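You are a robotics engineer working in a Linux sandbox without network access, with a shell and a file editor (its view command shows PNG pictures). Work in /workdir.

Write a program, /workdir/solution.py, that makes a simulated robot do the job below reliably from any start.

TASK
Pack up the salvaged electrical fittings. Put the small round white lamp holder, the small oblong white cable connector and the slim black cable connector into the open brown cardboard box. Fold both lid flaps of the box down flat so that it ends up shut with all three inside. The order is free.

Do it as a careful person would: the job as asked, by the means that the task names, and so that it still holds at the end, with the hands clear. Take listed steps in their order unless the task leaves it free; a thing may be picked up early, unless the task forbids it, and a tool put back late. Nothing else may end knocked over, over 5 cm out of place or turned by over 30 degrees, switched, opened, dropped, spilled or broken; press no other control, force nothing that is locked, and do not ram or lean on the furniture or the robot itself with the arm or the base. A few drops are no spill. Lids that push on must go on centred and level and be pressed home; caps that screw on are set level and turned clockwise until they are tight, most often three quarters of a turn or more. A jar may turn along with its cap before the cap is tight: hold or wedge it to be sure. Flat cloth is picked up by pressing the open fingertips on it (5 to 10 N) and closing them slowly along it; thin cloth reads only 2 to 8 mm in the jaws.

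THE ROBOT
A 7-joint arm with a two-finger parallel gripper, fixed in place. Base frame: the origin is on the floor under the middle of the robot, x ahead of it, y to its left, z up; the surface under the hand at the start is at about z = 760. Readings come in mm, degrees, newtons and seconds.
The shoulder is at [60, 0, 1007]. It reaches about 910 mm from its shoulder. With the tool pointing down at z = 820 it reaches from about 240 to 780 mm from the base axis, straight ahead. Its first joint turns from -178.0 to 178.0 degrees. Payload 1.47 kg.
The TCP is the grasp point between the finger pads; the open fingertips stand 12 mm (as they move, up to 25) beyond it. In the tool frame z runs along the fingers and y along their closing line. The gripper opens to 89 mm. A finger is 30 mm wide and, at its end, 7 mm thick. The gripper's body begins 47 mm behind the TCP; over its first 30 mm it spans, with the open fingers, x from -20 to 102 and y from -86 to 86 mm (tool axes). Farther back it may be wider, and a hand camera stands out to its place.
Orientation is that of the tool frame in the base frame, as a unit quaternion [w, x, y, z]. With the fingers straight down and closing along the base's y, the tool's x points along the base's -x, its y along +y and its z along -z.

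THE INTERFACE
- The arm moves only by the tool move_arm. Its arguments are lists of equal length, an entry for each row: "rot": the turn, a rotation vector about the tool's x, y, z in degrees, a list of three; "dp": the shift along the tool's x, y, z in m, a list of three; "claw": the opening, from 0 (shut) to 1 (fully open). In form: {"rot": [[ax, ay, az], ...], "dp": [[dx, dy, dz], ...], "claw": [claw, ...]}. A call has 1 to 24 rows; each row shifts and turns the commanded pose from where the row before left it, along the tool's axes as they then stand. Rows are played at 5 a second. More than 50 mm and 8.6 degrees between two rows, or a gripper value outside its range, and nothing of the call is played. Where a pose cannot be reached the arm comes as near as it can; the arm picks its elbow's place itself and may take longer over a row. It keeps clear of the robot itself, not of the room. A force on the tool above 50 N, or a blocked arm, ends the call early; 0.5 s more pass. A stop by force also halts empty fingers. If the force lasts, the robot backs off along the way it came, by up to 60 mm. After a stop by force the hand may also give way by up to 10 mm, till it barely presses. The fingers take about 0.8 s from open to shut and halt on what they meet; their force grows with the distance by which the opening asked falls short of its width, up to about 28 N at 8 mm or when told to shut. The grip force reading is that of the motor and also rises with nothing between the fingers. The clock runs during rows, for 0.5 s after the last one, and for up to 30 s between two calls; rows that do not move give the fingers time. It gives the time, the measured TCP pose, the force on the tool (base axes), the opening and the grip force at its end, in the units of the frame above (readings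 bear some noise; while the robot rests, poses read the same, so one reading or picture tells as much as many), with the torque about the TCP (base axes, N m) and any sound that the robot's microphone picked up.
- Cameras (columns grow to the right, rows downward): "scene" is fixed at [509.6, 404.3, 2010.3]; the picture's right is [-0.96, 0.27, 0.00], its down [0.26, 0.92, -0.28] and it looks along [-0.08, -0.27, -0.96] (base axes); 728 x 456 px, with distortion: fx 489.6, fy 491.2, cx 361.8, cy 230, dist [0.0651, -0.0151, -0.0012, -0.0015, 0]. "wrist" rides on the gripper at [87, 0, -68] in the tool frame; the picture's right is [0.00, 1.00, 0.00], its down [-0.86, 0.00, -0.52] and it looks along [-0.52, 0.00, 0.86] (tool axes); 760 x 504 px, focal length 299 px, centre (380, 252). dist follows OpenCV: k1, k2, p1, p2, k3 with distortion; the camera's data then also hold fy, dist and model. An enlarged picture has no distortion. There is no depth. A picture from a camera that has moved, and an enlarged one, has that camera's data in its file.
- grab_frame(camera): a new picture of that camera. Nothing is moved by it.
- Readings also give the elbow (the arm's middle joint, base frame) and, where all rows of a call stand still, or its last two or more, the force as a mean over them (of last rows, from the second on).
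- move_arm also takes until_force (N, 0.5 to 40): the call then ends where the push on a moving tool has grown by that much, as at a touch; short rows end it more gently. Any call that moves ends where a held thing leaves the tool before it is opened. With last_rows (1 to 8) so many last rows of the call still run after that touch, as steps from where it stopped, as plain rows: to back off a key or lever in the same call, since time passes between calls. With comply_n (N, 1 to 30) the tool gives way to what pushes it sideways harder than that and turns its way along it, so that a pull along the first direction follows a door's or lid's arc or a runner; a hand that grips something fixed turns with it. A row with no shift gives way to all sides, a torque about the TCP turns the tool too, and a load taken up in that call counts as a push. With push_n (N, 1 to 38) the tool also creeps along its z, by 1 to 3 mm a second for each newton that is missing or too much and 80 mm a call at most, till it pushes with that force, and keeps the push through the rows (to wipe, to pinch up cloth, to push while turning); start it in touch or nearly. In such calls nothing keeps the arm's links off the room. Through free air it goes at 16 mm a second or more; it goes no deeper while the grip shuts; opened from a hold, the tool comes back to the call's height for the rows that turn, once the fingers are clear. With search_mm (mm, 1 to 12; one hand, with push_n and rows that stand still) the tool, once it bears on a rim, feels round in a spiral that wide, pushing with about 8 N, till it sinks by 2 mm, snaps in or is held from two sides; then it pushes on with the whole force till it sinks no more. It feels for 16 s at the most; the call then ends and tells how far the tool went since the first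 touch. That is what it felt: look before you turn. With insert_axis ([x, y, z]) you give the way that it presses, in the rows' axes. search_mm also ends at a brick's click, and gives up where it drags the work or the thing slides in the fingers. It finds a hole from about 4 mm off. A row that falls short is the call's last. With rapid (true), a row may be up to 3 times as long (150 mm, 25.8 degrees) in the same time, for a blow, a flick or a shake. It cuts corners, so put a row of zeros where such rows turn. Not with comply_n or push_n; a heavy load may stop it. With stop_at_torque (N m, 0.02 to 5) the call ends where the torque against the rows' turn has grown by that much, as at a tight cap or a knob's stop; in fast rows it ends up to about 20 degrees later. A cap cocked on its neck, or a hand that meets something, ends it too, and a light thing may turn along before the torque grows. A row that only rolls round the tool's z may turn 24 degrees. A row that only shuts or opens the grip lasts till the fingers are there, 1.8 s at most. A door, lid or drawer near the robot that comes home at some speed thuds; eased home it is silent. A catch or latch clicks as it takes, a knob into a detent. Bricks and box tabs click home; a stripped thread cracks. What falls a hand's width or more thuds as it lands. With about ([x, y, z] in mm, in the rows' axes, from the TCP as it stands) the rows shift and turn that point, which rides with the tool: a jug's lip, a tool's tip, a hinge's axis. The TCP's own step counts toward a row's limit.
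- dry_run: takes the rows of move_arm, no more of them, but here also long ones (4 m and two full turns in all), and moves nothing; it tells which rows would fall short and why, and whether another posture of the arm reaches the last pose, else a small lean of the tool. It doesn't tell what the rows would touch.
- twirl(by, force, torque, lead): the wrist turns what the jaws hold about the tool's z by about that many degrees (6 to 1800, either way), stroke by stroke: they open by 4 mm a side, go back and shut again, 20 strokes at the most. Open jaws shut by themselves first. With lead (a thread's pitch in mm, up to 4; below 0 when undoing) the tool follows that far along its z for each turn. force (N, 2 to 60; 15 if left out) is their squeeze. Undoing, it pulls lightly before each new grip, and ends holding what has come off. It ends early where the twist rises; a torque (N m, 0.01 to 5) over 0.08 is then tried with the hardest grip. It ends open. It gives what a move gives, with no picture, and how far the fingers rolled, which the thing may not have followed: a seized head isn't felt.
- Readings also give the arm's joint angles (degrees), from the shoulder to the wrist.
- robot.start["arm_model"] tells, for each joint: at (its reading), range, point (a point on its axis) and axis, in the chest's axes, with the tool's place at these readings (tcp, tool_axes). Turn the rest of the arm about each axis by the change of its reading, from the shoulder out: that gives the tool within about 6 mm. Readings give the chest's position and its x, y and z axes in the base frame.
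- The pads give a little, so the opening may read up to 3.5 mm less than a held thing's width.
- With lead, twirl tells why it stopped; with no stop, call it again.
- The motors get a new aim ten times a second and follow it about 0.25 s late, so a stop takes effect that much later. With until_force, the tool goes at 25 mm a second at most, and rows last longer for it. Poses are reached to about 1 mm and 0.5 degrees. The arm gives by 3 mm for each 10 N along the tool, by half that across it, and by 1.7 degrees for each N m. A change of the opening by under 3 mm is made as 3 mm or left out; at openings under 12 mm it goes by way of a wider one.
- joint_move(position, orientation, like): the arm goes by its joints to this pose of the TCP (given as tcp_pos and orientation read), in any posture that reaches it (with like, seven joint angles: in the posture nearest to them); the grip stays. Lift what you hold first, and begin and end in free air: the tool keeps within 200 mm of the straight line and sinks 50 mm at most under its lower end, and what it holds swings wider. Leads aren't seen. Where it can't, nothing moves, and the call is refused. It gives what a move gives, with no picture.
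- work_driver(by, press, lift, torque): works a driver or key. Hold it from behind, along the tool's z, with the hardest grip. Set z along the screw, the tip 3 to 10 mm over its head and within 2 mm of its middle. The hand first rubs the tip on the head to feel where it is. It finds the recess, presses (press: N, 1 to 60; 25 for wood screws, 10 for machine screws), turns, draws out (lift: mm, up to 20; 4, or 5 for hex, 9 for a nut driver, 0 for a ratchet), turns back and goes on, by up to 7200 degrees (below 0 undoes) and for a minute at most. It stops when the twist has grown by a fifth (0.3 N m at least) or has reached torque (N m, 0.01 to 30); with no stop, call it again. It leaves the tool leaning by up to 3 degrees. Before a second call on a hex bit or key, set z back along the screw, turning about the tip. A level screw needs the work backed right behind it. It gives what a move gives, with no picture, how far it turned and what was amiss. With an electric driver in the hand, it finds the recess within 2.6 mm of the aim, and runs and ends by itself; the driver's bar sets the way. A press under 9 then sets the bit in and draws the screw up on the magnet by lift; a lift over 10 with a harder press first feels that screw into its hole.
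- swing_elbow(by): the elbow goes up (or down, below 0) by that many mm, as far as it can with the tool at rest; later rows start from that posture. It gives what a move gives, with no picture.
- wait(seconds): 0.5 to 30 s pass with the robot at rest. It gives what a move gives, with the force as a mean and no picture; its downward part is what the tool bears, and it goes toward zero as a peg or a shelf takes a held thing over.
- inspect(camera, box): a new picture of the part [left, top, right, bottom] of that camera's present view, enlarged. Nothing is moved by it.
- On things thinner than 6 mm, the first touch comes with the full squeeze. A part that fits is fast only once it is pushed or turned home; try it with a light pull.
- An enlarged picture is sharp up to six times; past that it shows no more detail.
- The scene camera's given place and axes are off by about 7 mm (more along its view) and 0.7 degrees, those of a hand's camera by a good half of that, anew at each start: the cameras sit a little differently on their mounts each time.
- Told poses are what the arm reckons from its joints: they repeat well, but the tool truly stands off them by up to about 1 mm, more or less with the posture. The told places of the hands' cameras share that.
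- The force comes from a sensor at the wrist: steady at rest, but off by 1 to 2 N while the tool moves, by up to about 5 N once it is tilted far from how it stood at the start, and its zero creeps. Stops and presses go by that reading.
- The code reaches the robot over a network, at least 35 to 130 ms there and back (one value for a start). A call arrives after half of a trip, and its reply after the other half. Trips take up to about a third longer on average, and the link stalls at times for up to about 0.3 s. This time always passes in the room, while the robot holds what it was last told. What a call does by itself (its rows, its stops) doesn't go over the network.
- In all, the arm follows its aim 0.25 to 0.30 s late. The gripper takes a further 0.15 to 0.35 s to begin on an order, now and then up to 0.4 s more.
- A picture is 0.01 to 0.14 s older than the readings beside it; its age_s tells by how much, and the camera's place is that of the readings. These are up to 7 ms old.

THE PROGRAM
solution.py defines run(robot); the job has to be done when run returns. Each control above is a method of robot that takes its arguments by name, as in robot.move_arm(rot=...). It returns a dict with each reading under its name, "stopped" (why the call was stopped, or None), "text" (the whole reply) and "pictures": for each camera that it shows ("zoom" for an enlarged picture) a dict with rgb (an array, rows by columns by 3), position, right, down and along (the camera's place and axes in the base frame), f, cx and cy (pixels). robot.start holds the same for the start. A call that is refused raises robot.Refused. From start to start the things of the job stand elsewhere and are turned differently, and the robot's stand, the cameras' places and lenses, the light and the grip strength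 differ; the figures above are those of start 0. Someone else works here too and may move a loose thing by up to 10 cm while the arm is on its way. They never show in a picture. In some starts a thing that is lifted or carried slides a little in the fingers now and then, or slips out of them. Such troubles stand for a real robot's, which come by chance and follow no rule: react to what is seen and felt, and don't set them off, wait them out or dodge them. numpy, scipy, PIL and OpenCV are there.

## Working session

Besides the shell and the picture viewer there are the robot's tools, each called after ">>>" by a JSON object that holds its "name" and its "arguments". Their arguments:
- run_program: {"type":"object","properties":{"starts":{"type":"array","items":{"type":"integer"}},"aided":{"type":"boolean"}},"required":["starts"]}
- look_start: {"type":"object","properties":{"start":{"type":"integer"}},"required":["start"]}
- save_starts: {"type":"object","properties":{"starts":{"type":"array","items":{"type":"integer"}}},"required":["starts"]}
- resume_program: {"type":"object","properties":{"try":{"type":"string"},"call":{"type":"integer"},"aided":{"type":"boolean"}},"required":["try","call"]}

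Start 0 reads:
t: 0.0
tcp_pos: [279.2, 155.7, 1280.9]
orientation: [-0.001, -0.001, 1.0, 0.001]
ft_force: [0.0, 0.0, 0.0]
torque: [0.0, 0.0, 0.0]
gripper_width: 88.7
grasp_force: 0.1
joint angles: [56.1, -24.8, -11.6, 85.3, -5.4, 119.0, -137.2]
elbow: [26.1, -69.2, 1295.2]
chest position: [-0.1, 0.1, 1006.9]
chest axes: [[1.0, -0.0002, 0.0], [0.0002, 1.0, 0.0], [0.0, 0.0, 1.0]]
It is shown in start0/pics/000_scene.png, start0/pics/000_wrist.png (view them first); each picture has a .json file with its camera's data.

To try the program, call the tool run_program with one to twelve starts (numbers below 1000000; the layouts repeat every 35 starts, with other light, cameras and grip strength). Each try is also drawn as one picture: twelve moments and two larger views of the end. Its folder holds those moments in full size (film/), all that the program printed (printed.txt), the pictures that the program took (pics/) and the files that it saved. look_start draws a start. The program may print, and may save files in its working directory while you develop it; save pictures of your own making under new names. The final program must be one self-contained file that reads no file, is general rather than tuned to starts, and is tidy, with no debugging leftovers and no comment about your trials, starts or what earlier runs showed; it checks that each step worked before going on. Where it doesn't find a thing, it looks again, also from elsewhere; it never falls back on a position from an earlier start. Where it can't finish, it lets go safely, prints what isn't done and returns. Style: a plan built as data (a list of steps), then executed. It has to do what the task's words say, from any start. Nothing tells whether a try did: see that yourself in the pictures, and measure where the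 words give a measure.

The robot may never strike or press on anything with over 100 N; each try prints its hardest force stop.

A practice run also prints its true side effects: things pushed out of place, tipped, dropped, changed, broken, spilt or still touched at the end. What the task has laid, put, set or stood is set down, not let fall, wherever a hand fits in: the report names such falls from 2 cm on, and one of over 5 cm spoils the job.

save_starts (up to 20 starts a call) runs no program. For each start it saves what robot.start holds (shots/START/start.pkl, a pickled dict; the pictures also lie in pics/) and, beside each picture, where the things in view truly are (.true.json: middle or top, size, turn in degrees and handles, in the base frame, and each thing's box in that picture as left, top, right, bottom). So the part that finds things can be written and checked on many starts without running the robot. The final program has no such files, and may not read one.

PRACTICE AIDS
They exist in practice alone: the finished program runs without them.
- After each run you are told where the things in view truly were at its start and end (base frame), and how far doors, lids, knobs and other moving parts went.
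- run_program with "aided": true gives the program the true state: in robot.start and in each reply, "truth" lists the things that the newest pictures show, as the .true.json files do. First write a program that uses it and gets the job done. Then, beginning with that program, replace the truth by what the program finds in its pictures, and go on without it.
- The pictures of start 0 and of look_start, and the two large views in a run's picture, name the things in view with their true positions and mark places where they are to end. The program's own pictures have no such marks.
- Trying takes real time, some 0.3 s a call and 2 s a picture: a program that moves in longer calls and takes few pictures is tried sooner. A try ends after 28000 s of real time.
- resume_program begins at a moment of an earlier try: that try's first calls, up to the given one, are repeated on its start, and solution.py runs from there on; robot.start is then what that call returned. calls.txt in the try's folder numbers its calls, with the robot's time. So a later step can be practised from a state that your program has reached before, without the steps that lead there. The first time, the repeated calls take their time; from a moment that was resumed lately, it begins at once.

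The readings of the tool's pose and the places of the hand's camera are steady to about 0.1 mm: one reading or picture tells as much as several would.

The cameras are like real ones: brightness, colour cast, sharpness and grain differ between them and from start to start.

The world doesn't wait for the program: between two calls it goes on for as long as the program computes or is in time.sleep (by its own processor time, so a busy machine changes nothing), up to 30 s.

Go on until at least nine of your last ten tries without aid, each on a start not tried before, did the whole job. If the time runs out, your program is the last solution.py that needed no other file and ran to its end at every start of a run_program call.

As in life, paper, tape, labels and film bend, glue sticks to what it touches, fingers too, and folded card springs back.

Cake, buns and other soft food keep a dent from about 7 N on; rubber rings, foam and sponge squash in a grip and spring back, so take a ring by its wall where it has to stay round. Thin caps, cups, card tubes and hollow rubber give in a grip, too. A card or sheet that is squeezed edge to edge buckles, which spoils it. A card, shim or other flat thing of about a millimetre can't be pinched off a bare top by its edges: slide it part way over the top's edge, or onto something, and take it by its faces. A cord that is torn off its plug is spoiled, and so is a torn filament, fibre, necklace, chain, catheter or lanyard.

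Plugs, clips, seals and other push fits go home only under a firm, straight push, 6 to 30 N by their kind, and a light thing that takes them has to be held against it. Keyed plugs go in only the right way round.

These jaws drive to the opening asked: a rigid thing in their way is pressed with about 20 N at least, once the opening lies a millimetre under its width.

```bash
cd /workdir; ls -laR . | head -50; cat start0/pics/*.json; nproc; free -g; python3 -V; pip list 2>/dev/null | head -80
```

```text
.:
total 16
drwxr-xr-x  4 agent agent 4096 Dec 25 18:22 .
drwxr-xr-x 22 root  root  4096 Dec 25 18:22 ..
drwxr-xr-x  2 agent agent 4096 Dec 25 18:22 pics
drwxr-xr-x  3 agent agent 4096 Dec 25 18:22 start0

./pics:
total 8
drwxr-xr-x 2 agent agent 4096 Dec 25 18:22 .
drwxr-xr-x 4 agent agent 4096 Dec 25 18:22 ..

./start0:
total 12
drwxr-xr-x 3 agent agent 4096 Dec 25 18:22 .
drwxr-xr-x 4 agent agent 4096 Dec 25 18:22 ..
drwxr-xr-x 2 agent agent 4096 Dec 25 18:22 pics

./start0/pics:
total 1200
drwxr-xr-x 2 agent agent   4096 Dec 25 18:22 .
drwxr-xr-x 3 agent agent   4096 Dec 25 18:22 ..
-rw-r--r-- 1 agent agent    276 Jan  1  1970 000_scene.json
-rw-r--r-- 1 agent agent 508295 Jan  1  1970 000_scene.png
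-rw-r--r-- 1 agent agent    193 Jan  1  1970 000_wrist.json
-rw-r--r-- 1 agent agent 697335 Jan  1  1970 000_wrist.png
{"position": [509.6, 404.3, 2010.3], "right": [-0.9627, 0.2706, 0.0], "down": [0.2596, 0.9237, -0.2816], "along": [-0.0762, -0.2711, -0.9595], "f": 489.6, "cx": 361.8, "cy": 230.0, "fy": 491.2, "dist": [0.0651, -0.0151, -0.0012, -0.0015, 0], "model": "radial", "age_s": 0.027}{"position": [192.8, 156.1, 1349.8], "right": [-0.0026, 1.0, 0.0013], "down": [0.8563, 0.0016, 0.5165], "along": [0.5165, 0.0024, -0.8563], "f": 299.0, "cx": 380.0, "cy": 252.0, "age_s": 0.017}2
               total        used        free      shared  buff/cache   available
Mem:               3           0           3           0           0           3
Swap:              0           0           0
Python 3.13.15
```

View /workdir/start0/pics/000_scene.png

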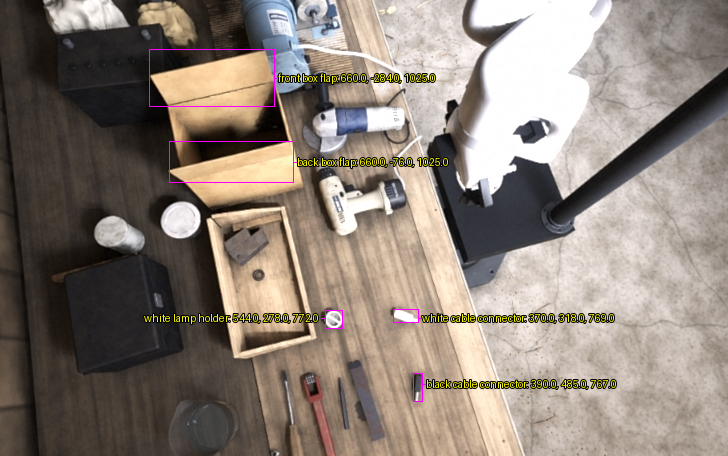

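View /workdir/start0/pics/000_wrist.png

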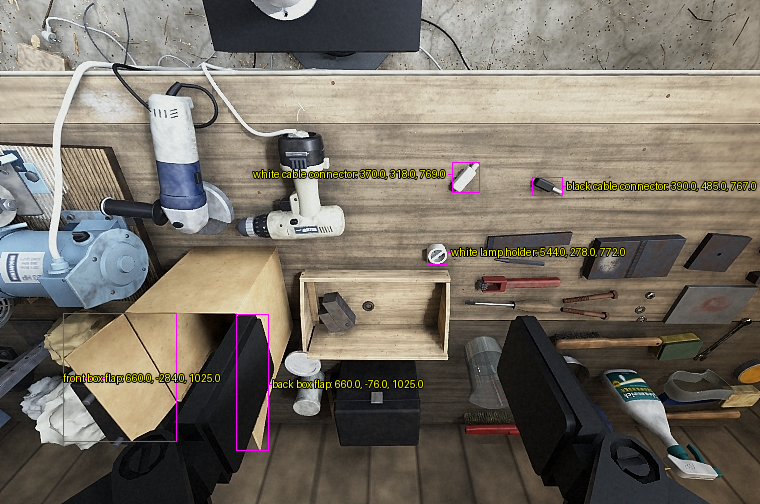

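>>> {"name": "save_starts", "arguments": {"starts": [0,1,2,3,4,5,6,7,8,9,10,11,12,13,14,15,16,17,18,19]}}

```text
shots/0: start.pkl, pics/000_scene.true.json, pics/000_wrist.true.json
shots/1: start.pkl, pics/000_scene.true.json, pics/000_wrist.true.json
shots/2: start.pkl, pics/000_scene.true.json, pics/000_wrist.true.json
shots/3: start.pkl, pics/000_scene.true.json, pics/000_wrist.true.json
shots/4: start.pkl, pics/000_scene.true.json, pics/000_wrist.true.json
shots/5: start.pkl, pics/000_scene.true.json, pics/000_wrist.true.json
shots/6: start.pkl, pics/000_scene.true.json, pics/000_wrist.true.json
shots/7: start.pkl, pics/000_scene.true.json, pics/000_wrist.true.json
shots/8: start.pkl, pics/000_scene.true.json, pics/000_wrist.true.json
shots/9: start.pkl, pics/000_scene.true.json, pics/000_wrist.true.json
shots/10: start.pkl, pics/000_scene.true.json, pics/000_wrist.true.json
shots/11: start.pkl, pics/000_scene.true.json, pics/000_wrist.true.json
shots/12: start.pkl, pics/000_scene.true.json, pics/000_wrist.true.json
shots/13: start.pkl, pics/000_scene.true.json, pics/000_wrist.true.json
shots/14: start.pkl, pics/000_scene.true.json, pics/000_wrist.true.json
shots/15: start.pkl, pics/000_scene.true.json, pics/000_wrist.true.json
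shots/16: start.pkl, pics/000_scene.true.json, pics/000_wrist.true.json
shots/17: start.pkl, pics/000_scene.true.json, pics/000_wrist.true.json
shots/18: start.pkl, pics/000_scene.true.json, pics/000_wrist.true.json
shots/19: start.pkl, pics/000_scene.true.json, pics/000_wrist.true.json
```

```bash
cd /workdir; ls -R shots/0; cat shots/0/pics/*.true.json; echo; python3 -c "
import pickle
s=pickle.load(open('shots/0/start.pkl','rb'))
for k,v in s.items():
    if k=='pictures':
        for c,p in v.items(): print(c,{a:(b if a!='rgb' else b.shape) for a,b in p.items()})
    else: print(k,repr(v))
"
```

```text
shots/0:
pics
start.pkl

shots/0/pics:
000_scene.json
000_scene.png
000_scene.true.json
000_wrist.json
000_wrist.png
000_wrist.true.json
{"time_s": 0.0, "things": [{"name": "white lamp holder", "centre": [544.0, 278.0, 772.0], "size": [41.0, 41.0, 24.0], "yaw": 43.0, "tilt": 0, "foot_top_z": [760.0, 784.0], "box": [325, 310, 342, 328]}, {"name": "white cable connector", "centre": [370.0, 318.0, 769.0], "size": [22.0, 63.0, 18.0], "yaw": -126.0, "tilt": 0, "foot_top_z": [760.0, 778.0], "box": [393, 309, 418, 322]}, {"name": "black cable connector", "centre": [390.0, 485.0, 767.0], "size": [62.0, 18.0, 14.0], "yaw": 66.0, "tilt": 0, "foot_top_z": [760.0, 774.0], "box": [413, 373, 422, 401]}, {"name": "back box flap", "centre": [660.0, -76.0, 1025.0], "handles": [[660.0, -68.0, 1067.0]], "moves": "turns", "axis": [-1.0, 0.0, 0.0], "pivot": [660.0, -85.0, 980.0], "now": 100.0, "shut_open": [0.0, 150.0], "box": [169, 141, 293, 182]}, {"name": "front box flap", "centre": [660.0, -284.0, 1025.0], "handles": [[660.0, -293.0, 1067.0]], "moves": "turns", "axis": [1.0, 0.0, 0.0], "pivot": [660.0, -275.0, 980.0], "now": 100.0, "shut_open": [0.0, 150.0], "box": [149, 49, 274, 106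]}]}{"time_s": 0.0, "things": [{"name": "white lamp holder", "centre": [544.0, 278.0, 772.0], "size": [41.0, 41.0, 24.0], "yaw": 43.0, "tilt": 0, "foot_top_z": [760.0, 784.0], "box": [427, 243, 447, 264]}, {"name": "white cable connector", "centre": [370.0, 318.0, 769.0], "size": [22.0, 63.0, 18.0], "yaw": -126.0, "tilt": 0, "foot_top_z": [760.0, 778.0], "box": [452, 162, 479, 192]}, {"name": "black cable connector", "centre": [390.0, 485.0, 767.0], "size": [62.0, 18.0, 14.0], "yaw": 66.0, "tilt": 0, "foot_top_z": [760.0, 774.0], "box": [532, 177, 562, 195]}, {"name": "back box flap", "centre": [660.0, -76.0, 1025.0], "handles": [[660.0, -68.0, 1067.0]], "moves": "turns", "axis": [-1.0, 0.0, 0.0], "pivot": [660.0, -85.0, 980.0], "now": 100.0, "shut_open": [0.0, 150.0], "box": [236, 314, 268, 450]}, {"name": "front box flap", "centre": [660.0, -284.0, 1025.0], "handles": [[660.0, -293.0, 1067.0]], "moves": "turns", "axis": [1.0, 0.0, 0.0], "pivot": [660.0, -275.0, 980.0], "now": 100.0, "shut_open": [0.0, 150.0], "box": [63, 313, 176, 441]}]}
stopped None
text 't: 0.0\ntcp_pos: [279.2, 155.7, 1280.9]\norientation: [-0.001, -0.001, 1.0, 0.001]\nft_force: [0.0, 0.0, 0.0]\ntorque: [0.0, 0.0, 0.0]\ngripper_width: 88.7\ngrasp_force: 0.1\njoint angles: [56.1, -24.8, -11.6, 85.3, -5.4, 119.0, -137.2]\nelbow: [26.1, -69.2, 1295.2]\nchest position: [-0.1, 0.1, 1006.9]\nchest axes: [[1.0, -0.0002, 0.0], [0.0002, 1.0, 0.0], [0.0, 0.0, 1.0]]'
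t 0.0
tcp_pos [279.2, 155.7, 1280.9]
orientation [-0.001, -0.001, 1.0, 0.001]
ft_force [0.0, 0.0, 0.0]
torque [0.0, 0.0, 0.0]
gripper_width 88.7
grasp_force 0.1
joint angles [56.1, -24.8, -11.6, 85.3, -5.4, 119.0, -137.2]
elbow [26.1, -69.2, 1295.2]
chest position [-0.1, 0.1, 1006.9]
chest axes [[1.0, -0.0002, 0.0], [0.0002, 1.0, 0.0], [0.0, 0.0, 1.0]]
scene {'position': array([ 509.6,  404.3, 2010.3]), 'right': array([-0.9627,  0.2706,  0.    ]), 'down': array([ 0.2596,  0.9237, -0.2816]), 'along': array([-0.0762, -0.2711, -0.9595]), 'f': 489.6, 'cx': 361.8, 'cy': 230.0, 'fy': 491.2, 'dist': array([ 0.0651, -0.0151, -0.0012, -0.0015,  0.    ]), 'model': 'radial', 'age_s': 0.027, 'rgb': (456, 728, 3)}
wrist {'position': array([ 192.8,  156.1, 1349.8]), 'right': array([-0.0026,  1.    ,  0.0013]), 'down': array([0.8563, 0.0016, 0.5165]), 'along': array([ 0.5165,  0.0024, -0.8563]), 'f': 299.0, 'cx': 380.0, 'cy': 252.0, 'age_s': 0.017, 'rgb': (504, 760, 3)}
arm_model {'at': [56.09, -24.78, -11.6, 85.29, -5.4, 118.96, -137.2], 'range': [[-175.0, 175.0], [-116.0, 118.0], [-175.0, 175.0], [-3.0, 181.0], [-175.0, 175.0], [-95.0, 178.0], [-175.0, 175.0]], 'point': [[60.0, 0.0, 0.0], [60.0, 0.0, 0.0], [-8.5, -101.9, 266.0], [26.3, -69.0, 287.6], [223.8, 104.0, 520.8], [223.8, 104.0, 520.8], [279.3, 155.8, 423.7]], 'axis': [[0.0, 0.0, 1.0], [-0.8299, 0.5579, 0.0], [-0.2338, -0.3478, 0.908], [-0.7111, 0.698, 0.0843], [0.6416, 0.5953, 0.4837], [-0.6809, 0.7324, 0.0019], [-0.0016, 0.001, -1.0]], 'slides': [False, False, False, False, False, False, False], 'tcp': [279.0, 156.0, 273.9], 'tool_axes': [[-1.0, -0.0021, 0.0016], [-0.0021, 1.0, 0.001], [-0.0016, 0.001, -1.0]]}
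```

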